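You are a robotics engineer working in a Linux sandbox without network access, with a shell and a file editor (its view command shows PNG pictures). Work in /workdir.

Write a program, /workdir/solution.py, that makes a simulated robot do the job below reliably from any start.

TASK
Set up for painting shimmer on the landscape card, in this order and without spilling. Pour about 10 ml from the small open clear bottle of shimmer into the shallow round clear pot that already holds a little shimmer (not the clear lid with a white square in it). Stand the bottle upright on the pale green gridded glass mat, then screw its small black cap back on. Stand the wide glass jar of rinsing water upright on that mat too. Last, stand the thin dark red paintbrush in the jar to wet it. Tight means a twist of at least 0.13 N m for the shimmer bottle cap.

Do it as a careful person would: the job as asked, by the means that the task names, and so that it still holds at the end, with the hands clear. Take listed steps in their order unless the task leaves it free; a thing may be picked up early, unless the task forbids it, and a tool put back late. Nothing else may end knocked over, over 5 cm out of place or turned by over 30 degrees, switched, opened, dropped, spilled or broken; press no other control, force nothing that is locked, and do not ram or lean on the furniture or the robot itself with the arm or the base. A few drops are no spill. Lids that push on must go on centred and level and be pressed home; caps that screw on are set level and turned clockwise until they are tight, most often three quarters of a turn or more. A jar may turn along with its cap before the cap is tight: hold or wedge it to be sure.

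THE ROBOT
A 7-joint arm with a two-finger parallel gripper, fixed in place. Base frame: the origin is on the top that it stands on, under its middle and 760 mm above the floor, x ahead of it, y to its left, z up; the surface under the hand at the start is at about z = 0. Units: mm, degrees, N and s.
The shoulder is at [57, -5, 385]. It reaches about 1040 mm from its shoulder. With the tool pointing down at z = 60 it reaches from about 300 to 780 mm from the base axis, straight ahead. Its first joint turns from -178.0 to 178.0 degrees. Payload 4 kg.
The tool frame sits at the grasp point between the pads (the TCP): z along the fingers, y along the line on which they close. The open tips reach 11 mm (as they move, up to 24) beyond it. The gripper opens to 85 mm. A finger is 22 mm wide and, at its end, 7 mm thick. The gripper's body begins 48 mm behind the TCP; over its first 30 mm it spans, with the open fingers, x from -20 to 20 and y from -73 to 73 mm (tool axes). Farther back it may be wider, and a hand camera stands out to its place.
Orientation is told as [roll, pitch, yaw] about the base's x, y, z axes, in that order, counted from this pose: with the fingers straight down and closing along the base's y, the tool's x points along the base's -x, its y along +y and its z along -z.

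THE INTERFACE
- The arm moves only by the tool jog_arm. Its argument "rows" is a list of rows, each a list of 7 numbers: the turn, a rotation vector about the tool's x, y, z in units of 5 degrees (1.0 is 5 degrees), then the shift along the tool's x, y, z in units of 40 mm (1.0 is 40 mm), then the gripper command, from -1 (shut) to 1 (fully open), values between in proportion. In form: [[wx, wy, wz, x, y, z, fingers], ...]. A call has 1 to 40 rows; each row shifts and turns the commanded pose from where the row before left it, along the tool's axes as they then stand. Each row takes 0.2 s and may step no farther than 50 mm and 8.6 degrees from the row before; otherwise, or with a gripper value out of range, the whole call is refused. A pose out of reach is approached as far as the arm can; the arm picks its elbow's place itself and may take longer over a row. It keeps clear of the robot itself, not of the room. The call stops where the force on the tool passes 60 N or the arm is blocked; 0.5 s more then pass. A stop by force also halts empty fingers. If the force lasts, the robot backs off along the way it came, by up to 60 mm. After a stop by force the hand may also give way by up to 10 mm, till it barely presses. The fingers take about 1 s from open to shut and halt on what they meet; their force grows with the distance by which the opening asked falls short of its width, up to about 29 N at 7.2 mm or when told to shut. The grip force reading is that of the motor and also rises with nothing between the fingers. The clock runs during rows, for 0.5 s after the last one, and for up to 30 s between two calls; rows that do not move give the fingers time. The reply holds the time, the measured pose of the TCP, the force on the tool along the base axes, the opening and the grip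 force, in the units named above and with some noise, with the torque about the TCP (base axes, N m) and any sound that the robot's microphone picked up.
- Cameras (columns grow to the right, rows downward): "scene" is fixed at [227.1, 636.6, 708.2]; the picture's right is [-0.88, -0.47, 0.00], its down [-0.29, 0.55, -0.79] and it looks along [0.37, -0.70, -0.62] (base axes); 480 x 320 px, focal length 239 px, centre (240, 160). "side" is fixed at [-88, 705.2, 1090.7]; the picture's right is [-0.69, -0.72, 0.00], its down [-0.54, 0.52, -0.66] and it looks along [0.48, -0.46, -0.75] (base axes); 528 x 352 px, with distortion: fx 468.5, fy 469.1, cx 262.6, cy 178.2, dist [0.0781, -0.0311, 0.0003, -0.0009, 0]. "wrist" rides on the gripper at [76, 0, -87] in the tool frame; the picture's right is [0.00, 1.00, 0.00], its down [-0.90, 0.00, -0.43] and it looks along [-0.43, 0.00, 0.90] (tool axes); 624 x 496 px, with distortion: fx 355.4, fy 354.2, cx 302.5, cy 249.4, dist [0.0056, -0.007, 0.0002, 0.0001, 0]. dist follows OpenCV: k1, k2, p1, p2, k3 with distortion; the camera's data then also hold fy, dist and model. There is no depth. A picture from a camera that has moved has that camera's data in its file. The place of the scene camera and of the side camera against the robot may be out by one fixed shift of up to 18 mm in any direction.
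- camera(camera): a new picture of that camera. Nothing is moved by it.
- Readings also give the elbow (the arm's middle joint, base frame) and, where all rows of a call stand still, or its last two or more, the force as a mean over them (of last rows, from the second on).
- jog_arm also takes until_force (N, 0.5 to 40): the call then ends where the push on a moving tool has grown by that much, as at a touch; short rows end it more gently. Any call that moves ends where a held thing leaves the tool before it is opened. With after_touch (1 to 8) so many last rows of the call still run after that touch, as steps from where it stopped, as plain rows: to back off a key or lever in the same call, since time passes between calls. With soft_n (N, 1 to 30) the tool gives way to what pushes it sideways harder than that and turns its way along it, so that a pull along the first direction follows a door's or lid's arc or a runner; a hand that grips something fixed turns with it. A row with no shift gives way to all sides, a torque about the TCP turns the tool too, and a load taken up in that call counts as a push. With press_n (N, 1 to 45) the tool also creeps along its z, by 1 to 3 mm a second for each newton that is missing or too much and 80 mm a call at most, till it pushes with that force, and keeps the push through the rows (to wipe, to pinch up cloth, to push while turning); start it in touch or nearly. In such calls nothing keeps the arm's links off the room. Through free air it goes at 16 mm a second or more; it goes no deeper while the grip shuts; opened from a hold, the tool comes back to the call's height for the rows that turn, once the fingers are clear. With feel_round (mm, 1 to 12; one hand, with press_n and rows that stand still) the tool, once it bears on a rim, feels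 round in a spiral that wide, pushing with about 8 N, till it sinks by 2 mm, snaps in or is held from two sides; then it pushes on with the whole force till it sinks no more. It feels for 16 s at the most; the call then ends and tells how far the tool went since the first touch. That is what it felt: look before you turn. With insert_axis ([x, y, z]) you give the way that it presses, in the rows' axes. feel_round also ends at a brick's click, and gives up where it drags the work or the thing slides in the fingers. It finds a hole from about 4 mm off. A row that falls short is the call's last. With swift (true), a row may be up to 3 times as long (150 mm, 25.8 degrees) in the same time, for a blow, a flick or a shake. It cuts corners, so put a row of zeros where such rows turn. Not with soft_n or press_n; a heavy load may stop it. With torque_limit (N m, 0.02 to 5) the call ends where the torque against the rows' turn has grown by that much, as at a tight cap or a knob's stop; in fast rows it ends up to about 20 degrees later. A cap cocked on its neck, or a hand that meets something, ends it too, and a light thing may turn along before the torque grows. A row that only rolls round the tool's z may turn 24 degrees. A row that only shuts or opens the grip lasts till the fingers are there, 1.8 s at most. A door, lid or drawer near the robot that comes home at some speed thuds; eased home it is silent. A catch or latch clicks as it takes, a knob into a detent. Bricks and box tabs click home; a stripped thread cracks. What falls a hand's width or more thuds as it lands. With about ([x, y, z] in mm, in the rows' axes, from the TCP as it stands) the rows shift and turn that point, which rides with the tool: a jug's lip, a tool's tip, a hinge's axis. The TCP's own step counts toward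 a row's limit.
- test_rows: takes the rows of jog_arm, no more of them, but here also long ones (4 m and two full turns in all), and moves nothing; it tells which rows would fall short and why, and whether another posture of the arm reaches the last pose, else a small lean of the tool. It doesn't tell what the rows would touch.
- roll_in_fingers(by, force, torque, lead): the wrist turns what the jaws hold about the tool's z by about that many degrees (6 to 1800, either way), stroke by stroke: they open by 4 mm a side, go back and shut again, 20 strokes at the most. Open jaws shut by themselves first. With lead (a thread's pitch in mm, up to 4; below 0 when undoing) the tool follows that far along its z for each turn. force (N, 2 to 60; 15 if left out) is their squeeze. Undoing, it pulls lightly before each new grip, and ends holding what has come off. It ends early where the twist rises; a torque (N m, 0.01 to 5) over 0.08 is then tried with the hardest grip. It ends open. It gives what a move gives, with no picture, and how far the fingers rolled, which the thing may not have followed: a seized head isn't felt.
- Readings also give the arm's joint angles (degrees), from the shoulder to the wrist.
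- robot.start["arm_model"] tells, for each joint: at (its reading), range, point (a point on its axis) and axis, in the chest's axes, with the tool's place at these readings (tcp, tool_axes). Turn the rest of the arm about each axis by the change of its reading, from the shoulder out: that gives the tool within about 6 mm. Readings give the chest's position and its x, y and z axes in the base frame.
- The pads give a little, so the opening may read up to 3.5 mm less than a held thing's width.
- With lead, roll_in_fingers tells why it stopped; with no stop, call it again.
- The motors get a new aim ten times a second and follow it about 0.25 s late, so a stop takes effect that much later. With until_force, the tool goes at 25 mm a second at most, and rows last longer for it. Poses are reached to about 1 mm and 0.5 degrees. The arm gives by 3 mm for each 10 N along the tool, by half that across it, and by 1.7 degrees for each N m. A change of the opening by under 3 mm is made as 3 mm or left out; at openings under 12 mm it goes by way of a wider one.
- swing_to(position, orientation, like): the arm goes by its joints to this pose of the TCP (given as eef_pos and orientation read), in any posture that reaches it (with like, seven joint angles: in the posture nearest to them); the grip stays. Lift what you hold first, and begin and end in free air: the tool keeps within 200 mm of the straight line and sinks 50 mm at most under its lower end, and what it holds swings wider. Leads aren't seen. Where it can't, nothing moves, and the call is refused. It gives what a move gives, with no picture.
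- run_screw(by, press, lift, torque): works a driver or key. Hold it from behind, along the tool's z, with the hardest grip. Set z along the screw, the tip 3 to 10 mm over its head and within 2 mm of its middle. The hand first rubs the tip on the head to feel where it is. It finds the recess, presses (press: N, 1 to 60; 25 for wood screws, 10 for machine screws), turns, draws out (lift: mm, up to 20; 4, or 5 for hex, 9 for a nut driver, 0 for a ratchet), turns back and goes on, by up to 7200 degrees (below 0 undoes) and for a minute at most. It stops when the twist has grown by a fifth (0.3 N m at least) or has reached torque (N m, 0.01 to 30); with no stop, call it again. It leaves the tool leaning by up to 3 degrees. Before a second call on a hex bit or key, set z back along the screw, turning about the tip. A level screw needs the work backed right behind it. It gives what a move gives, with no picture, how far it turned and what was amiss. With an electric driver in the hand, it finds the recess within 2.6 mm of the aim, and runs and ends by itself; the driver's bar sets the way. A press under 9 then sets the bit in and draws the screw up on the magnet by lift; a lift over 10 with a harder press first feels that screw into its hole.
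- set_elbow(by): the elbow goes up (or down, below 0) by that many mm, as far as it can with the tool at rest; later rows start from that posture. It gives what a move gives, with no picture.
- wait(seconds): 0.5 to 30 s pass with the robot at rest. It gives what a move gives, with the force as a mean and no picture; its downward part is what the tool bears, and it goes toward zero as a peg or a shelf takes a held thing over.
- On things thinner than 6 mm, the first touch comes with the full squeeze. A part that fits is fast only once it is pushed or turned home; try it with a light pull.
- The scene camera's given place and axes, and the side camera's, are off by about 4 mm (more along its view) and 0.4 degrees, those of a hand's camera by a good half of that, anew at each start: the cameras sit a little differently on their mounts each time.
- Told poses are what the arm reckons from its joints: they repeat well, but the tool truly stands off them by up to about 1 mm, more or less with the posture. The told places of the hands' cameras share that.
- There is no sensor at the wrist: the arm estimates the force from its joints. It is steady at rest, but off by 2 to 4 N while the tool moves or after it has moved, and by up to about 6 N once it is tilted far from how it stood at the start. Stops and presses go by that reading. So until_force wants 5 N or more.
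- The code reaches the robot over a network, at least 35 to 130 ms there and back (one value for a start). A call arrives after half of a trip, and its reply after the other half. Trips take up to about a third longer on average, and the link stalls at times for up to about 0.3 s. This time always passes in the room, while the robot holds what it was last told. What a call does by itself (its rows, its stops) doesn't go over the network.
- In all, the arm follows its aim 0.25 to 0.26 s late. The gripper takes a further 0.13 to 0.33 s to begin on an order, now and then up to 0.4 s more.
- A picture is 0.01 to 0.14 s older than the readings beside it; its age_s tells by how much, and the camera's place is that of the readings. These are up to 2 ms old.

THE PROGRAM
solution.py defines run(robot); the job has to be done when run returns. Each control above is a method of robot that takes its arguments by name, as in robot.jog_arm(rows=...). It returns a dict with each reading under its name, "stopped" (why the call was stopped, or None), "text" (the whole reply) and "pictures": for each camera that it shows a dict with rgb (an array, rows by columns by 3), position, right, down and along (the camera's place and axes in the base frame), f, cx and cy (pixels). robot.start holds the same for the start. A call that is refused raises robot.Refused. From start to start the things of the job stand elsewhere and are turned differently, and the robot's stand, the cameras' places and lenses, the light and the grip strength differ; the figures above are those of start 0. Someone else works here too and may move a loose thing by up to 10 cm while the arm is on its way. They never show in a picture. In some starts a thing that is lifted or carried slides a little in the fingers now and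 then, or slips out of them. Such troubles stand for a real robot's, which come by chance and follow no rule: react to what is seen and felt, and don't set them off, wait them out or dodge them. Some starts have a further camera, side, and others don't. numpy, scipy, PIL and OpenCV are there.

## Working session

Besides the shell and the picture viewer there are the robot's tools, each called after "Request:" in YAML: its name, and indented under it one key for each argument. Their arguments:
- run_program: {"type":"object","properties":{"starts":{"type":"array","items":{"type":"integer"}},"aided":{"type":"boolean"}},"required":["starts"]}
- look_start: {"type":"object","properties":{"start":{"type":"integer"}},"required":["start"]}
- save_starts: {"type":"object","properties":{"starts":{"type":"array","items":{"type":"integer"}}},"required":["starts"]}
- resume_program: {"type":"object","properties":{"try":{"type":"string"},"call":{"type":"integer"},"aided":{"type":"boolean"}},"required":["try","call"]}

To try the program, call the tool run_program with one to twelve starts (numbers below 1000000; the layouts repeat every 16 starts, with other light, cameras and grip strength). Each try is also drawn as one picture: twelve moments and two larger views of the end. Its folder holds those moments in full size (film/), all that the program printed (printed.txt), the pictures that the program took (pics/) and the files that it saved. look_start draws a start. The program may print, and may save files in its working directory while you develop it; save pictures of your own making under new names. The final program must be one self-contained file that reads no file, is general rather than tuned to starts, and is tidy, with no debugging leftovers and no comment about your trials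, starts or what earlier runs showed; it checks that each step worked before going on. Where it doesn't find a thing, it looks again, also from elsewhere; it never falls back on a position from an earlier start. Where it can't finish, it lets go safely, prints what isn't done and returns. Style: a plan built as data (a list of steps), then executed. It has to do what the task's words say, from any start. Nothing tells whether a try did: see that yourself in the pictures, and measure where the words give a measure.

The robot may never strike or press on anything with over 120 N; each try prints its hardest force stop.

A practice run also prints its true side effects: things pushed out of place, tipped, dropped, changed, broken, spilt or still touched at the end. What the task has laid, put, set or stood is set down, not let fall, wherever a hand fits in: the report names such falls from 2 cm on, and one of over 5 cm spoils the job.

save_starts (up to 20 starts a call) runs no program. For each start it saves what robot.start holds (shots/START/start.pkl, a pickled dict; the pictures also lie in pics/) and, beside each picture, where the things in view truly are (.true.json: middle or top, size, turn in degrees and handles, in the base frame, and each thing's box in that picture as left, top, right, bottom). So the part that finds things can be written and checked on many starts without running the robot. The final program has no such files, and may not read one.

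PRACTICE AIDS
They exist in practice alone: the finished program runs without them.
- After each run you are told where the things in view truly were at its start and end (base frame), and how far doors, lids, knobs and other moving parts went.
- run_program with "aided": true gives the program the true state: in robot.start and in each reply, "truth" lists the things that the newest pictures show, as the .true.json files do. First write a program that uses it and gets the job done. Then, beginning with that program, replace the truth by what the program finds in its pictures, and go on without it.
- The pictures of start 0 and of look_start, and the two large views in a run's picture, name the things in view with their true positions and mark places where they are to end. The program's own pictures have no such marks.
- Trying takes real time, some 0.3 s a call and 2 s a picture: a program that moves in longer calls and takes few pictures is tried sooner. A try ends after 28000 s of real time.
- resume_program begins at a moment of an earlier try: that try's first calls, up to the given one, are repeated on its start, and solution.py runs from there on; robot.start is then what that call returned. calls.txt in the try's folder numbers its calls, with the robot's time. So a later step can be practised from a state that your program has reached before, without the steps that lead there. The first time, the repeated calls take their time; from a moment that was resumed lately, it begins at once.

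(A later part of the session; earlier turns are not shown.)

```bash
cd /workdir; cat src/d_pilot.py src/e_spot.py
```

```text
# ---------------------------------------------------------------- getting about

CRUISE = 170.0
WRIST_TO_TCP = 310.0
ROOM, MARGIN = 8.0, 4.0


class Pilot:
    """Takes the hand from place to place, changing the arm's posture in free air where that is needed."""

    def __init__(self, arm, things):
        self.arm, self.chain, self.things = arm, arm.chain, things
        self.desk = None

    @property
    def bearing(self):
        return heading_of(self.arm.pose[:3, 3] - self.chain.foot if self.chain.lane is None else self.chain.lane)

    def clearance(self, poses, gap, without=None, load=None):
        """How near the hand, with the points of a load, comes to anything at each of these poses."""
        points = hand_points(round(gap)) if load is None else np.vstack([hand_points(round(gap)), load])
        poses = np.asarray(poses)
        points = points @ poses[:, :3, :3].transpose(0, 2, 1) + poses[:, None, :3, 3]
        headroom = np.minimum(self.chain.headroom(points[:, ::9]).min(1), 40.0)
        if self.desk is None:
            return headroom
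        others = [thing for thing in self.things if thing is not without and thing.foot is not None]
        return np.minimum(headroom, self.desk.clearance(points, others))

    def passable(self, path, gap, need, without=None, load=None):
        """Whether a path keeps this clearance, or gains it as it leaves a tight start."""
        clearance, places = self.clearance(path, gap, without, load), np.asarray(path)[:, :3, 3]
        gained = clearance[0] - CELL + np.linalg.norm(places - places[0], axis=1) / 8
        return bool((clearance >= np.minimum(need, gained)).all())

    def hub(self, pose):
        """The same attitude with the wrist drawn in and up, where the hand can swing freely."""
        out, reach = along(self.bearing), WRIST_TO_TCP * pose[:3, 2]
        wrist = self.chain.foot + (380 + 0.8 * max(0.0, -reach @ out)) * out + 560 * UP
        return frame(wrist + reach, pose[:3, :3])

    def over(self, pose):
        """A pose at cruising height from which to come down to this one, drawn back if a wall is near."""
        choices = [raised(backed(pose, back), CRUISE) for back in (0, 40, 80)]
        return next((high for high in choices if self.clearance([high], 85) > 2 * MARGIN), pose)

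    def way(self, goal, rate=None, direct=False):
        """A way to the goal as its stops and the postures, the best first, of which to take one first; or None.

        `rate` tells how much room postures at the goal have for what is to follow.
        """
        def rated(q, start, stops):
            path = route(start, stops)
            q, room = self.chain.follow(q, path, ROOM)
            live = room > ROOM
            if not live.any() or not self.passable([start, *path], 85, MARGIN):
                return np.zeros(len(q))
            if rate:
                room[live] = np.minimum(room[live], rate(q[live]))
            return room

        here, hub = self.arm.pose, self.hub(goal)
        stops = [self.over(here), self.over(goal), goal]
        if rated(self.arm.joints[None], here, stops)[0] > ROOM:
            return stops, []
        if direct:
            return None
        postures = self.chain.postures(hub)
        room = rated(postures, hub, stops[1:])
        merit = np.minimum(room, 25) - np.abs(postures - self.arm.joints).max(1) / 60 - np.abs(postures[:, 2]) / 25
        postures = [postures[k] for k in np.argsort(-merit) if room[k] > ROOM]
        return (stops[1:], postures) if postures else None

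    def take(self, way):
        stops, postures = way
        if postures:
            self.change_posture(self.hub(stops[-1]), postures)
        self.arm.move(*stops)

    def change_posture(self, hub, postures):
        """Draws the hand in and swings to one of the postures, by way of a plain one if no direct way is found."""
        arm = self.arm
        arm.jog(route(arm.aim, [self.over(arm.pose), self.hub(arm.pose)]))
        plain = self.hub(hand_pose(np.zeros(3), self.bearing))
        detours = sorted(self.chain.postures(plain), key=lambda q: abs(q[2]))[:4]
        for detour in [None, *detours]:
            if (detour is None or arm.swing(plain, detour)) and any(arm.swing(hub, posture) for posture in postures[:5]):
                return
        raise Setback("the arm found no way to change its posture")

    def visit(self, goals, direct=False):
        """Goes to the first of these poses that can be reached, by preference without a change of posture."""
        goals = [goal for goal in goals if self.clearance([goal], 85) > 3 * MARGIN]
        for plain in (True,) if direct else (True, False):
            for goal in goals:
                way = self.way(goal, direct=plain)
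                if way:
                    self.take(way)
                    return True
        return False
# ---------------------------------------------------------------- telling the things in pictures
#
# The desk and the mat are both green, and the things of the job are not. An edge of a round thing is
# (radius, height, from, to, sign): an arc on either hand, in degrees from the side that faces the camera
# (90 is the outline's flank), across which the picture gets greener outwards (sign 1) or inwards (-1).


def flanks(radius, low, high):
    return [(radius, z, 88, 88, 1) for z in np.arange(low, high, 2.5)]


@dataclass
class Looks:
    """`face` is the inner radius, outer radius and height of a ring that shows `tone`, counted from the desk's, give or take `spread`."""
    edges: tuple
    face: tuple
    tone: tuple
    spread: tuple
    least: float


BOTTLE = Looks(((18.3, 0, 0, 85, 1), (18.6, 42, 95, 130, 1), *flanks(18.8, 2, 45)),
               (0, 10, 24), (0.9, -0.15, -0.03), (0.7, 0.06, 0.09), 0.62)
CAP = Looks(((13.2, 13, 90, 180, 1), (13.0, 4, 0, 90, 1)), (0, 8, 14), (-0.25, -0.16, -0.07), (0.5, 0.07, 0.08), 0.55)
POT = Looks(((33.0, 3, 0, 90, 1), (31.6, 16, 90, 180, 1)), (24, 31, 10), (0.7, -0.12, 0.02), (0.5, 0.035, 0.04), 0.45)
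JAR = Looks(((32.8, 72, 90, 180, 1), (33.6, 66, 0, 90, 1), (29.3, 71, 0, 180, -1), (34.7, 2, 0, 85, 1)),
            (0, 20, 35), (0.35, -0.09, -0.02), (1.5, 0.1, 0.1), 0.4)


def contour(edges, eye):
    """Points on the edges as seen from an eye in the thing's frame, and the directions in which they get greener.

    Points of the left and the right side alternate.
    """
    points, normals = [], []
    for radius, z, first, last, sign in edges:
        flank = np.degrees(np.arccos(min(1.0, radius / np.hypot(*eye[:2]))))
        first, last = np.interp([first, last], [0, 90, 180], [0, flank, 180])
        count = 1 + int(radius * np.radians(last - first) / 2.5)
        arc = first + (last - first) * (np.arange(count) + 0.5) / count
        outward = along(heading_of(eye) + np.outer(arc, [1, -1]).ravel())
        points.append(radius * outward + z * UP)
        normals.append(sign * outward)
    return np.concatenate(points), np.concatenate(normals)


def edge_steps(shot, edges, pose, shifts, width):
    """How clearly a picture shows each edge point (about 1 at best) for each shift of the pose, and which are in view."""
    points, normals = contour(edges, placed(np.linalg.inv(pose), shot.eye))
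    image = blurred(shot.tones, max(0.7, 0.5 * width * shot.focal[0] / np.linalg.norm(shot.eye - pose[:3, 3])))
    (inner, _), (outer, seen) = (shot.sample(placed(pose, points + side * width * normals) + shifts[:, None], image)
                                 for side in (-1, 1))
    brighter, greener, _ = np.moveaxis(outer - inner, 2, 0)
    on_mat = pose[2, 3] > MAT_TOP / 2
    step = greener / 0.04 + np.maximum(brighter, 0) / 0.25 if on_mat else greener / 0.07
    return seen * (np.tanh(step) + 0.25 * np.tanh(np.abs(brighter) / 0.3)), seen


def fit_edges(shots, edges, pose, axes, reach):
    """The pose, shifted along two axes by up to `reach`, that suits the pictures best; and how well both sides do."""
    shots = [shot for shot in shots if shot.sample(placed(pose, contour(edges, np.ones(3) * 99)[0])[None])[1].mean() > 0.2]
    if not shots:
        return pose, 0.0
    for half, cell, width in ((reach, 1.5, 1.6), (2.0, 0.25, 0.8)):
        shifts = lattice((0, 0), half, cell)[..., :2].reshape(-1, 2) @ axes
        steps, seen = (np.hstack(parts) for parts in zip(*(edge_steps(shot, edges, pose, shifts, width) for shot in shots)))
        pose = shifted(pose, shifts[(steps.sum(1) / (seen.sum(1) + 10)).argmax()])
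    total, count = 0.0, 0
    for shot in shots:
        steps, seen = (part.reshape(-1, 2) for part in edge_steps(shot, edges, pose, np.zeros((1, 3)), 1.6))
        total, count = total + steps[seen.all(1)].sum(0).min(), count + seen.all(1).sum()
    return pose, total / max(count, 0.5 * len(steps))


def arc_map(shots, edges, grid, cell):
    """How nearly the pictures show the arcs of a round thing that stands at each point of a grid."""
    total, weight = np.zeros((2, *grid.shape[:2]), np.float32)
    arcs = [edge for edge in edges if edge[3] > edge[2]]
    for shot, (radius, z, first, last, sign) in itertools.product(shots, arcs):
        green, seen = shot.sample(grid + z * UP, blurred(shot.tones[..., 1], 1.0))
        slope = sign * np.dstack(np.gradient(blurred(green, 0.8))[::-1])
        slope *= seen[..., None] / (np.linalg.norm(slope, axis=2, keepdims=True) + 0.012)
        facing = np.degrees(np.arccos(np.clip((unit(slope + 1e-9) * unit((shot.eye - grid)[..., :2] + 1e-9)).sum(2), -1, 1)))
        slope[(facing < first - 10) | (facing > last + 10)] = 0
        offsets = lattice((0, 0), radius + cell, cell)[..., :2] + 1e-9
        ring = np.maximum(1 - np.abs(np.linalg.norm(offsets, axis=2) - radius) / cell, 0)
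        total += sum(cv2.filter2D(slope[..., k], -1, ring * unit(offsets)[..., k]) for k in (0, 1))
        weight += cv2.filter2D(seen.astype(np.float32), -1, ring) * (last - first) / 180
    whole = sum(radius * (last - first) for radius, _, first, last, _ in arcs) * np.pi / 90 / cell
    return total / (weight + 0.5 * whole)


def tone_map(shots, looks, desk_tone, grid, cell):
    """How nearly the best picture shows the tone of a thing that stands at each point of a grid: 0 to 1."""
    inner, outer, z = looks.face
    radii = apart(lattice((0, 0), outer, cell), (0, 0))
    likeness, face = np.zeros(grid.shape[:2]), ((radii >= inner) & (radii <= outer)).astype(np.float32)
    for shot in shots:
        tones, seen = shot.sample(grid + z * UP, blurred(shot.tones, 1.0))
        count = cv2.filter2D(seen.astype(np.float32), -1, face)
        tones = cv2.filter2D(tones * seen[..., None], -1, face) / np.maximum(count, 1)[..., None]
        unlike = (((tones - desk_tone - looks.tone) / looks.spread) ** 2).sum(2)
        likeness = np.maximum(likeness, np.exp(-unlike / 2) * (count > face.sum() / 2))
    return likeness


def find_round(shots, looks, desk, around, reach):
    """The foot of a thing with these looks within reach of a point, or None."""
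    cell = 3.0
    grid = lattice(around, reach + 45, cell, MAT_TOP / 2)
    likeness = tone_map(shots, looks, desk.desk_tone, grid, cell)
    score = arc_map(shots, looks.edges, grid, cell) * likeness * (apart(grid, around) < reach)
    peaks = (score == ndimage.maximum_filter(score, 7)) & (score > 0.03)
    best, found = looks.least, None
    for _, place, like in sorted(zip(-score[peaks], grid[peaks].tolist(), likeness[peaks]))[:6]:
        pose, match = fit_edges(shots, looks.edges, frame(at_height(place, desk.mat.floor(place))), np.eye(3)[:2], 6)
        DEBUG.append((match, like, pose[:3, 3]))
        if match * like > best:
            best, found = match * like, pose[:3, 3]
    return found


DEBUG = []
RED_LENGTH, RED_MIDDLE = 142.0, 18.0


def find_brush(shots, desk, around, reach, z):
    """The middle of the dark red brush, lying at this height, and its heading from the bristles; or None."""
    cell = max(0.6, reach / 350)
    grid = lattice(around, reach + 110, cell, z)
    total, count = np.zeros((*grid.shape[:2], 4), np.float32), np.zeros((*grid.shape[:2], 1), np.float32)
    for shot in shots:
        tones, seen = shot.sample(grid)
        ridge = cv2.morphologyEx(blurred(tones[..., 1], 0.6 / cell), cv2.MORPH_BLACKHAT, disc(7 / cell))
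        total += seen[..., None] * np.dstack([ridge, tones - desk.desk_tone])
        count += seen[..., None]
    ridge, _, green, yellow = np.moveaxis(total / np.maximum(count, 1), 2, 0)
    parts, _ = ndimage.label((ridge > 0.14) & (green < -0.25) & (yellow < 0.15), np.ones((3, 3)))
    for label, box in enumerate(ndimage.find_objects(parts), 1):
        inside = parts[box] == label
        if inside.sum() * cell ** 2 < 250:
            continue
        points, strength = grid[box][inside], ridge[box][inside]
        centre = np.average(points, 0, strength)
        axes = np.linalg.svd((points - centre) * strength[:, None], full_matrices=False)[2]
        run, across = ((points - centre) @ axes[:2].T).T
        middle = centre + (run.max() + run.min()) / 2 * axes[0]
        if abs(np.ptp(run) - RED_LENGTH) < 10 and across.std() < 2.6 and apart(middle, around) < reach + RED_MIDDLE:
            ends = [ferrule_contrast(shots, middle + side * np.ptp(run) / 2 * axes[0], side * axes[0]) for side in (-1, 1)]
            DEBUG.append((np.ptp(run), across.std(), *ends, centre))
            handle = axes[0] * (1 if ends[0] > ends[1] else -1)
            return middle - RED_MIDDLE * handle, heading_of(handle)
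    return None


def ferrule_contrast(shots, end, onward):
    """How clearly a grey ferrule and then dark bristles go on from an end of the red handle."""
    contrast = 0.0
    for first, last, tone, scale in ((3, 20, 1, 0.04), (25, 30, 0, 0.3)):
        line = end + np.arange(first, last, 0.5)[:, None] * onward
        strip = line + np.array([-4.5, -1.0, 0.0, 1.0, 4.5])[:, None, None] * np.cross(UP, onward)
        cuts = [tones[:, seen.all(0), tone] for tones, seen in (shot.sample(strip) for shot in shots)]
        dips = [np.minimum(cut[0], cut[4]) - cut[1:4].mean(0) for cut in cuts]
        contrast += np.tanh(np.median(np.concatenate([*dips, [0.0]])) / scale)
    return contrast
```

```bash
cd /workdir; cat src/f_job.py
```

```text
# ---------------------------------------------------------------- handling

STANDOFF = 85.0
LIFTS = (20.0, 36.0, 55.0, 90.0, 130.0)


class Bench:
    """The robot at the desk: it looks for things, takes them up and sets them down."""

    def __init__(self, robot):
        self.robot, self.arm = robot, Arm(robot)
        self.bottle = Round("shimmer bottle", 18.5, 74.0, ((51.5, 18.5), (61.5, 9.2)))
        self.cap = Round("cap", 13.0, 14.0)
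        self.pot = Round("shimmer pot", 33.0, 19.0)
        self.jar = Round("rinsing jar", 35.0, 74.0)
        self.brush = Brush("red paintbrush", 2.5, 178.0)
        self.pilot = Pilot(self.arm, [self.bottle, self.cap, self.pot, self.jar, self.brush])
        self.mount, self.desk = np.eye(4), None
        self.held, self.grasp = None, None

    def shoot(self):
        shot = Shot(self.robot.camera(camera="wrist")["pictures"]["wrist"], self.arm.pose, self.arm.gap)
        shot.camera = shot.told @ self.mount
        return shot

    def views(self, sights):
        """Pictures along those of the lines of sight (target, azimuth, slant, distance) that the hand can take."""
        return [self.shoot() for sight in sights if self.pilot.visit(viewing_poses(*sight))]

    def survey(self):
        base = self.arm.chain.foot
        shots = [Shot(picture, *((self.arm.pose, self.arm.gap) if name == "wrist" else ()))
                 for name, picture in self.robot.start["pictures"].items()]
        mat = find_mat(shots, base, 900)
        if mat is None:
            mat = find_mat(self.views([(base + 520 * along(bearing), bearing, 15, 520) for bearing in (0, 35, 70, -35)]), base, 900)
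        if mat is None:
            raise Trouble("the mat is not in sight")
        self.arm.chain.lane = at_height(mat.centre - base, 0.0)
        bearing = self.pilot.bearing
        sights = [(mat.centre, bearing + swing, slant, distance) for swing, slant, distance in ((-110, 20, 400), (0, 15, 300), (110, 20, 400))]
        around = [(mat.centre + 380 * along(azimuth), azimuth, 28, 480) for azimuth in bearing + np.arange(135, -181, -45)]
        shots = self.views(sights + [sight for sight in around if apart(sight[0], base) > 200])
        self.mount = camera_mount(shots)
        for shot in shots:
            shot.camera = shot.told @ self.mount
        mat = find_mat(shots, mat.centre, 400)
        if mat is None:
            raise Trouble("the mat is not in sight")
        self.desk = Desk(shots, mat, base)
        for thing in self.pilot.things:
            self.spot(thing, shots, mat.centre, 600)
        self.chart(shots)
        self.pilot.desk = self.desk

    def chart(self, shots):
        for shot in shots:
            self.desk.add(shot, [thing for thing in self.pilot.things if thing.foot is not None])
        self.desk.carve()

    def close_views(self, thing):
        """Two slanting pictures of a tall thing, or a steep one of a low thing, from where the arm gets to easily."""
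        target, tall = thing.foot + thing.radius * UP, isinstance(thing, Round) and thing.height > 50
        inward = heading_of(thing.foot - self.desk.mat.centre) if self.desk.mat.inside(thing.foot) < -20 else self.pilot.bearing
        shots, taken = [], []
        for direct, distance in ((True, 250), (False, 250), (False, 330)):
            for swing in (-50, 50, -25, 25, 0, -90, 90):
                if len(shots) <= tall and all(abs(swing - other) > 40 for other in taken):
                    if self.pilot.visit(viewing_poses(target, inward + swing, 38 if tall else 18, distance), direct):
                        shots.append(self.shoot())
                        taken.append(swing)
        return shots

    def find(self, thing):
        """Looks closely at a thing where it was last seen, and farther afield if it is gone."""
        for _ in range(3):
            if thing.foot is not None:
                shots = self.close_views(thing)
                if self.spot(thing, shots, thing.foot, 30):
                    self.chart(shots if self.desk.mat.inside(thing.foot) < 0 else [])
                    return shots
            raise Trouble("search not written")
        raise Trouble(f"the {thing.name} is not in sight")

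    def errands(self, thing, start, grasp, goals):
        """Ways to carry a thing, as low as is safe, to each goal (a list of its poses) that is clear.

        Each way is a list of tool poses: lifted, drawn back, above the goal, and then those of the goal.
        """
        load, gap = placed(grasp, thing.shell()), 2 * thing.radius
        lifted, behind = shifted(start, LIFTS[0] * UP), -along(heading_of(start[:3, 0]))

        def passable(*stops):
            return self.pilot.passable([lifted, *route(lifted, stops, 20)], gap, 2.5 * MARGIN, thing, load)

        exits = [shifted(start, lift * UP + back * behind) for lift in LIFTS for back in (0, 70)]
        exits = [leave for leave in exits if passable(leave)]
        for goal in goals if exits else ():
            stops = [pose @ np.linalg.inv(grasp) for pose in goal]
            if self.pilot.clearance(route(stops[0], stops), gap, thing).min() >= MARGIN:
                ways = ([lifted, leave, raised(stops[0], leave[2, 3]), *stops] for leave in exits)
                yield from itertools.islice((way for way in ways if passable(*way[1:4])), 1)

    def fetch(self, thing, grips, opening, goals):
        """Takes hold of a thing with the first grip (in its own frame, with a heading) that serves one of the goals."""
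        for _ in range(4):
            shots = self.find(thing)
            grip, way = self.plan_grip(thing, grips(), opening, goals)
            planned = thing.foot
            self.pilot.take(way)
            if not self.spot(thing, [self.shoot()], planned, 8):
                continue
            grip = thing.pose @ grip
            self.arm.grip(opening)
            self.arm.move(backed(grip, 25))
            if self.arm.jog(route(self.arm.aim, [grip], 5), until_force=10):
                self.arm.move(backed(grip, STANDOFF))
                continue
            return shots, grip
        raise Trouble(f"the {thing.name} could not be taken")

    def shut_on(self, thing):
        self.arm.grip(0)
        self.held, self.grasp = thing, np.linalg.inv(self.arm.pose) @ thing.pose
        self.grasp[1, 3] = 0.0
        self.check_hold()

    def check_hold(self):
        if not self.held.radius < self.arm.gap < 2 * self.held.radius + 4:
            raise Setback(f"the {self.held.name} is not in the fingers")

    def plan_grip(self, thing, grips, opening, goals):
        chain = self.arm.chain
        for need in (3 * MARGIN, MARGIN, 0.0):
            for thing.heading, grip in grips:
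                hand = thing.pose @ grip
                approach = route(backed(hand, STANDOFF), [hand], 12)
                if self.pilot.clearance(approach, opening, thing).min() < need or not len(chain.postures(hand)):
                    continue
                paths = [np.concatenate([approach[3::3], route(hand, stops)])
                         for stops in itertools.islice(self.errands(thing, hand, np.linalg.inv(grip), goals()), 12)]
                way = paths and self.pilot.way(backed(hand, STANDOFF),
                                               lambda q: np.max([chain.follow(q, path, ROOM)[1] for path in paths], 0))
                if way:
                    return grip, way
        raise Trouble(f"there is no safe grip on the {thing.name}")

    def carry(self, goals):
        """Carries the held thing to the start of the first goal that the arm can work through; gives that goal."""
        start, options = self.arm.pose, []
        for stops in self.errands(self.held, start, self.grasp, goals):
            options.append((self.arm.chain.follow(self.arm.joints[None], route(start, stops), -5)[1][0], stops))
            if options[-1][0] > 1.5 * ROOM:
                break
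        room, stops = max(options, key=lambda option: option[0], default=(-90, None))
        if room < -5:
            raise Setback(f"there is no safe way for the {self.held.name}")
        self.arm.move(stops[0], step=6)
        self.check_hold()
        self.arm.move(*stops[1:4], step=16, swivel=5)
        self.check_hold()
        return [stop @ self.grasp for stop in stops[3:]]

    def tool_for(self, pose):
        """The tool pose that puts the held thing at this pose."""
        return pose @ np.linalg.inv(self.grasp)

    def places(self, thing, near):
        """Free spots on the mat for a round thing, the best first."""
        desk = self.desk
        cells = desk.grid[desk.inside > thing.radius + 10]
        busy = ndimage.binary_closing(ndimage.binary_opening(desk.covered & (desk.inside > 0), disc(2)), disc(4))
        others = [other for other in self.pilot.things if other is not thing and other.foot is not None]
        slack = np.min([desk.lookup(CELL * ndimage.distance_transform_edt(~busy), cells),
                        *(other.distance(at_level(cells, other.foot[2])) - 6 for other in others)], 0) - thing.radius
        merit = np.minimum(slack, 30) + np.minimum(desk.mat.inside(cells) - thing.radius, 25) - apart(cells, near) / 25
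        merit -= np.maximum(np.abs(apart(cells, desk.base) - 500) - 100, 0) / 4
        for other in others:
            if other.name != "shimmer pot":
                merit -= np.maximum(thing.radius + 105 - apart(cells, other.foot), 0)
        merit[slack < 4] = -np.inf
        for _ in range(5):
            if np.isfinite(merit.max()):
                best = cells[merit.argmax()]
                merit[apart(cells, best) < 50] = -np.inf
                yield at_height(best, MAT_TOP)

    def stands(self, thing, near):
        """Goals that stand a thing on the mat, turning it as little as will do."""
        for place in self.places(thing, near):
            for swing in (0, 30, -30, 60, -60, 100, -100):
                pose = frame(place, turn((thing.heading + swing) * UP))
                yield [shifted(pose, LIFTS[0] * UP), pose]

    def set_down(self, pose, opening):
        thing = self.held
        if not self.arm.feel(self.tool_for(shifted(pose, -6 * UP))):
            raise Setback(f"the {thing.name} did not meet the surface")
        self.check_hold()
        thing.foot = at_height((self.arm.pose @ self.grasp)[:3, 3], pose[2, 3])
        self.let_go(opening)

    def let_go(self, opening):
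        self.arm.grip(opening)
        self.held = None
        self.arm.move(backed(self.arm.pose, STANDOFF), step=15)
        self.arm.grip(85)


def at_level(points, z):
    return np.column_stack([points[:, :2], np.full(len(points), z)])


def side_grips(thing, base, height, leans):
    """Leaning grips round an upright thing, from the robot's side first."""
    outward = heading_of(thing.foot - base)
    choices = sorted(itertools.product(range(-120, 121, 10), enumerate(leans)), key=lambda c: abs(c[0]) + 25 * c[1][0])
    return [(outward + swing, hand_pose(height * UP, 0.0, lean)) for swing, (_, lean) in choices]


def cap_grips(cap, base):
    """Grips from above; the last ones lean inwards, for a cap close to the robot."""
    outward, point = heading_of(cap.foot - base), (fingertip(2 * cap.radius) + 2.5) * UP
    return ([(outward + swing, hand_pose(point, 0.0)) for swing in (0, 180, 60, -60, 120, -120)]
            + [(outward + swing, hand_pose(point + 0.12 * abs(lean) * UP, 0.0, lean))
               for swing, lean in ((180, 8), (0, -8), (180, 15), (0, -15))])


def brush_grips(brush, base):
    """Grips from above on the handle; the last ones lean inwards, for a brush close to the robot."""
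    sideways = along(heading_of(brush.foot - base) + 90 - brush.heading)
    return [(brush.heading, frame([reach - brush.length / 2, 0, 0], turn(lean * sideways))
             @ hand_pose((fingertip(20) - brush.radius + 3) * UP, 0.0))
            for lean in (0, 5, 9) for reach in (118, 130, 108)]


def pouring_pose(bottle, pot, heading, tilt):
    """The bottle tilted towards a heading, with its lip over the pot and its side just clear of the rim."""
    pose = frame(pot.foot - 6 * along(heading), turn(heading * UP) @ turn([0, tilt, 0]))
    pose = pose @ frame([-bottle.radius_at(bottle.height), 0, -bottle.height])
    shell = placed(pose, bottle.shell())
    under = pot.foot[2] + pot.height * (apart(shell, pot.foot) < pot.radius + 8)
    return shifted(pose, (np.max(under - shell[:, 2]) + 11) * UP)


def brush_pose(brush, jar, heading, lean, tip):
    """The brush with its bristles at `tip` (ahead, up) from the jar's foot, leaning towards the heading."""
    pose = frame(jar.foot + tip[0] * along(heading) + tip[1] * UP, turn(heading * UP) @ turn([0, lean - 90, 0]))
    return pose @ frame([brush.length / 2, 0, 0])
```

```bash
cd /workdir; cat src/g_steps.py aided.py data.py
```

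```text
# ---------------------------------------------------------------- the job

DOSE = 10.0
CAP_SEAT, THREAD_SINK = 66.0, 3.0


class Job(Bench):
    """The steps of the task."""

    def pours(self, last=92):
        outward = heading_of(self.pot.foot - self.desk.base)
        for heading in sorted(outward + np.arange(-150, 151, 30), key=lambda h: abs(wrap(h - self.bottle.heading))):
            yield [pouring_pose(self.bottle, self.pot, heading, tilt) for tilt in (0, 30, 55, 75, last)]

    def pour(self):
        bottle, pot, arm = self.bottle, self.pot, self.arm
        self.find(pot)
        self.fetch(bottle, lambda: side_grips(bottle, self.desk.base, 32, (55, 45, 63)), 65, self.pours)
        self.shut_on(bottle)
        self.shoot()
        bottle.heading = heading_of(self.carry(self.pours())[0][:3, 0])

        def tilt(*angles, swivel=4):
            arm.move(*(self.tool_for(pouring_pose(bottle, pot, bottle.heading, angle)) for angle in angles), swivel=swivel)
            self.check_hold()

        self.regrasp()
        tilt(30)
        self.shoot()
        tilt(50)
        self.regrasp()
        tilt(62)
        last = 80 + (self.arm.chain.zero[0] * 7.3) % 6
        self.note("last tilt", last)
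        tilt(68)
        tilt(last, swivel=0.6)
        self.shoot()
        arm.wait(10)
        self.shoot()
        tilt(68, 62, 50, 30, 0)
        self.shoot()

    def stand_bottle(self):
        self.set_down(self.carry(self.stands(self.bottle, self.pot.foot))[-1], 70)
        self.find(self.bottle)

    def cap_places(self):
        for swing in (0, 60, -60, 120, -120, 180):
            yield [frame(self.bottle.foot + (self.bottle.height + 16) * UP, turn((self.cap.heading + swing) * UP))]

    def seat_cap(self):
        """Lowers the cap over the neck. If it lands on the rim, lifts it and tries the likeliest place that is left."""
        bottle, arm = self.bottle, self.arm
        spots = lattice(bottle.foot, 5, 0.25, bottle.foot[2] + bottle.height + 3)
        odds = np.exp(-apart(spots, bottle.foot) ** 2 / 2) + 0.03 * np.exp(-apart(spots, bottle.foot) ** 2 / 8)
        level = turn(heading_of((arm.aim @ self.grasp)[:3, 0]) * UP)
        for _ in range(20):
            hover = self.tool_for(frame(spots.reshape(-1, 3)[blurred(odds, 3).argmax()], level))
            arm.move(raised(arm.aim, hover[2, 3]), hover, step=5)
            arm.feel(shifted(hover, -17 * UP))
            self.regrasp()
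            landed = (arm.pose @ self.grasp)[:3, 3]
            self.note("cap landed", (landed - bottle.foot).round(1))
            if landed[2] < bottle.foot[2] + bottle.height - 4:
                return
            odds *= 1 - 0.95 * np.exp(-apart(spots, landed) ** 2 / 1.3)
        raise Setback("the cap did not go over the neck")

    def screw_cap(self):
        bottle, cap, arm = self.bottle, self.cap, self.arm
        self.fetch(cap, lambda: cap_grips(cap, self.desk.base), 50, self.cap_places)
        self.shut_on(cap)
        self.shoot()
        self.carry(self.cap_places())
        self.shoot()
        above = arm.aim
        arm.move(shifted(above, -28 * along(heading_of(above[:3, 0]))))
        self.spot(bottle, [self.regrasp()], bottle.foot, 30)
        self.seat_cap()
        self.shoot()
        for stroke in (2, 1):
            arm.grip(45)
            cap.foot = (arm.pose @ self.grasp)[:3, 3]
            arm.move(hand_pose(at_height(cap.foot, bottle.foot[2] + CAP_SEAT + 25.5), heading_of(arm.aim[:3, 0])))
            self.wind_up()
            self.shoot()
            self.shut_on(cap)
            for _ in range(stroke):
                arm.press(12, 150)
            self.unload()
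            self.note("cap turned", (arm.pose @ self.grasp)[2, 3] - bottle.foot[2])
        self.held, cap.foot = None, None
        arm.grip(45)
        arm.move(shifted(arm.aim, 22 * UP), step=10)
        self.wind_up()
        self.shoot()
        arm.grip(4)
        arm.feel(shifted(arm.aim, -18 * UP))
        self.note("cap top", arm.pose[2, 3] - bottle.foot[2])
        arm.press(20)
        arm.press(38)
        self.shoot()
        arm.press(38, 40, 4)
        self.shoot()
        arm.press(38, 40, 4)
        self.shoot()
        arm.press(20)
        self.unload()
        arm.jog(route(arm.aim, [backed(arm.aim, 10)], 5))
        arm.move(backed(arm.aim, STANDOFF))
        arm.grip(85)
        bottle.height += cap.height - (bottle.height - CAP_SEAT) - THREAD_SINK
        self.find(bottle)

    def unload(self):
        self.arm.press(1)
        self.arm.bearing_down = 0.0

    def wind_up(self):
        """Turns the hand anticlockwise as far as the wrist allows."""
        arm = self.arm
        spare = arm.chain.limits[6, 1] - 8 - arm.joints[6]
        arm.move(*(arm.aim @ frame(np.zeros(3), turn(-spare * part * UP)) for part in (1 / 3, 2 / 3, 1)))

    def stand_jar(self):
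        jar = self.jar
        self.fetch(jar, lambda: side_grips(jar, self.desk.base, 53, (35, 20, 48, 60)), 85, lambda: self.stands(jar, jar.foot))
        self.shut_on(jar)
        self.shoot()
        self.set_down(self.carry(self.stands(jar, jar.foot))[-1], 85)
        self.find(jar)

    def dips(self):
        outward = heading_of(self.jar.foot - self.desk.base)
        for swing in (0, 30, -30, 60, -60, 90, -90, 120, -120):
            yield [brush_pose(self.brush, self.jar, outward + swing, lean, tip)
                   for lean, tip in ((14, (-8, 104)), (14, (-8, 30)), (27, (-8, 7)))]

    def wet_brush(self):
        brush, arm = self.brush, self.arm
        _, hand = self.fetch(brush, lambda: brush_grips(brush, self.desk.base), 22, self.dips)
        arm.feel(shifted(hand, -7 * UP))
        self.note("mat touch", arm.pose[2, 3])
        arm.move(shifted(arm.pose, 0.5 * UP))
        self.shoot()
        self.shut_on(brush)
        self.shoot()
        dip = self.carry(self.dips())
        self.regrasp()
        arm.move(self.tool_for(dip[1]), step=10)
        arm.move(self.tool_for(dip[2]), step=4, swivel=2)
        self.shoot()
        arm.grip(22)
        self.shoot()
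        self.let_go(30)
        brush.foot = None
        self.find(self.jar)


PLAN = [
    ("look over the desk", Job.survey),
    ("pour the shimmer into the pot", Job.pour),
    ("stand the bottle on the mat", Job.stand_bottle),
    ("screw the cap on", Job.screw_cap),
    ("stand the jar on the mat", Job.stand_jar),
    ("stand the brush in the jar", Job.wet_brush),
]
from dev import *
import traceback
NAMES={'shimmer bottle':'shimmer bottle','cap':'shimmer bottle cap','shimmer pot':'clear shimmer pot','rinsing jar':'rinsing jar','red paintbrush':'fine red paintbrush'}
class Aided(Job):
    tag='s'
    def shoot(self):
        self.robot.tag=self.tag+':'+sys._getframe(1).f_code.co_name.replace('<listcomp>','view'); shot=super().shoot()
        if self.held:
            t=self.robot.truth[NAMES[self.held.name]]; P=self.arm.pose@self.grasp
            c=placed(P,[0,0,getattr(self.held,'height',0)/2]); print('  HELD',self.held.name,((t['centre']-c)@self.arm.pose[:3,:3]).round(1),t['tilt'],round(np.degrees(np.arccos(min(1,P[2,2])))))
        return shot
    def regrasp(self):
        shot=self.shoot(); t=self.robot.truth[NAMES[self.held.name]]; P=self.arm.pose@self.grasp
        d=(t['centre']-placed(P,[0,0,getattr(self.held,'height',0)/2]))@self.arm.pose[:3,:3]; d[1]=0
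        if np.linalg.norm(d)>1.3: self.grasp[:3,3]+=d
        return shot
    def note(self,*a): print('  NOTE',*a)
    def find(self,thing):
        old=self.tag; self.tag=old+'/'+thing.name.split()[-1]
        try: return super().find(thing)
        finally: self.tag=old
    def spot(self,thing,shots,around,reach):
        t=self.robot.truth.get(NAMES[thing.name])
        if t is None: return False
        f=self.robot.at(NAMES[thing.name])
        if apart(f,around)>reach:
            print('MOVED',thing.name,around,f); thing.foot=f; return reach>10
        f[2]=self.desk.mat.floor(f); thing.foot=f
        if isinstance(thing,Brush): thing.heading=t['yaw']+180
        return True
def dump(J,name):
    r=J.robot; J.robot=J.arm.robot=None
    try: pickle.dump((J.__dict__,r.truth,r.n),open(name,'wb'))
    finally: J.robot=J.arm.robot=r
def restore(path,robot=None,cls=None):
    cls=cls or Aided; d,T,n=pickle.load(open(path,'rb')); J=cls.__new__(cls); J.__dict__.update(d)
    if robot is not None:
        robot.truth={**T,**robot.truth}; robot.n=n; robot.last=J.arm.reading
    J.robot=J.arm.robot=robot; J.T=T
    return J
def go(robot,cls=Aided,resume=None,only=None):
    r=Spy(robot); log=[]; out=sys.stdout; sys.stdout=open('log.txt','w',buffering=1)
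    plan=PLAN
    if resume:
        J=restore(resume,r,cls); names=[s.__name__ for _,s in PLAN]; plan=PLAN[names.index(os.path.basename(resume)[6:-4])+1:]
    else: J=cls(r)
    for label,step in plan[:only]:
        J.tag={'survey':'s'}.get(step.__name__,step.__name__); t0=time.time()
        try: getattr(J,step.__name__)()
        except Exception as e:
            traceback.print_exc(file=open('trace.txt','w')); log.append(f'FAILED {label} #{r.n} {e!r}'); dump(J,'state_failed.pkl'); break
        log.append(f'{step.__name__} #{r.n} {time.time()-t0:.0f}s'); dump(J,f'state_{step.__name__}.pkl')
    print('; '.join(log)); sys.stdout=out; print('; '.join(log))
from t_lev import *
import functools
RUNS={0:'020_start0',1:'020_start1',2:'020_start2',3:'018_start3',**{k:f'021_start{k}' for k in range(4,16)}}
NAMES={'shimmer bottle':'shimmer bottle','cap':'shimmer bottle cap','shimmer pot':'clear shimmer pot','rinsing jar':'rinsing jar','red paintbrush':'fine red paintbrush'}
def loadc(run):
    d='/workdir/runs/'+RUNS.get(run,run); L=loadrun(d); S=[Shot(x['pic'],x['pose'],x['reading']['finger_gap']) for x in L]
    c=d+'/mount.npy'
    if os.path.exists(c): M=np.load(c)
    else:
        M=camera_mount([s for s,x in zip(S,L) if x['tag']=='s' or x['tag'].startswith('s:')]); np.save(c,M)
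    T={}
    for s,x in zip(S,L):
        s.camera=s.told@M; s.tag=x['tag']; s.n=x['n']; T={**T,**x['T']}; s.T=T; s.now=x['T']; s.reading=x['reading']
    return S
def survey(S): return [s for s in S if s.tag=='s' or s.tag.startswith('s:')]
```

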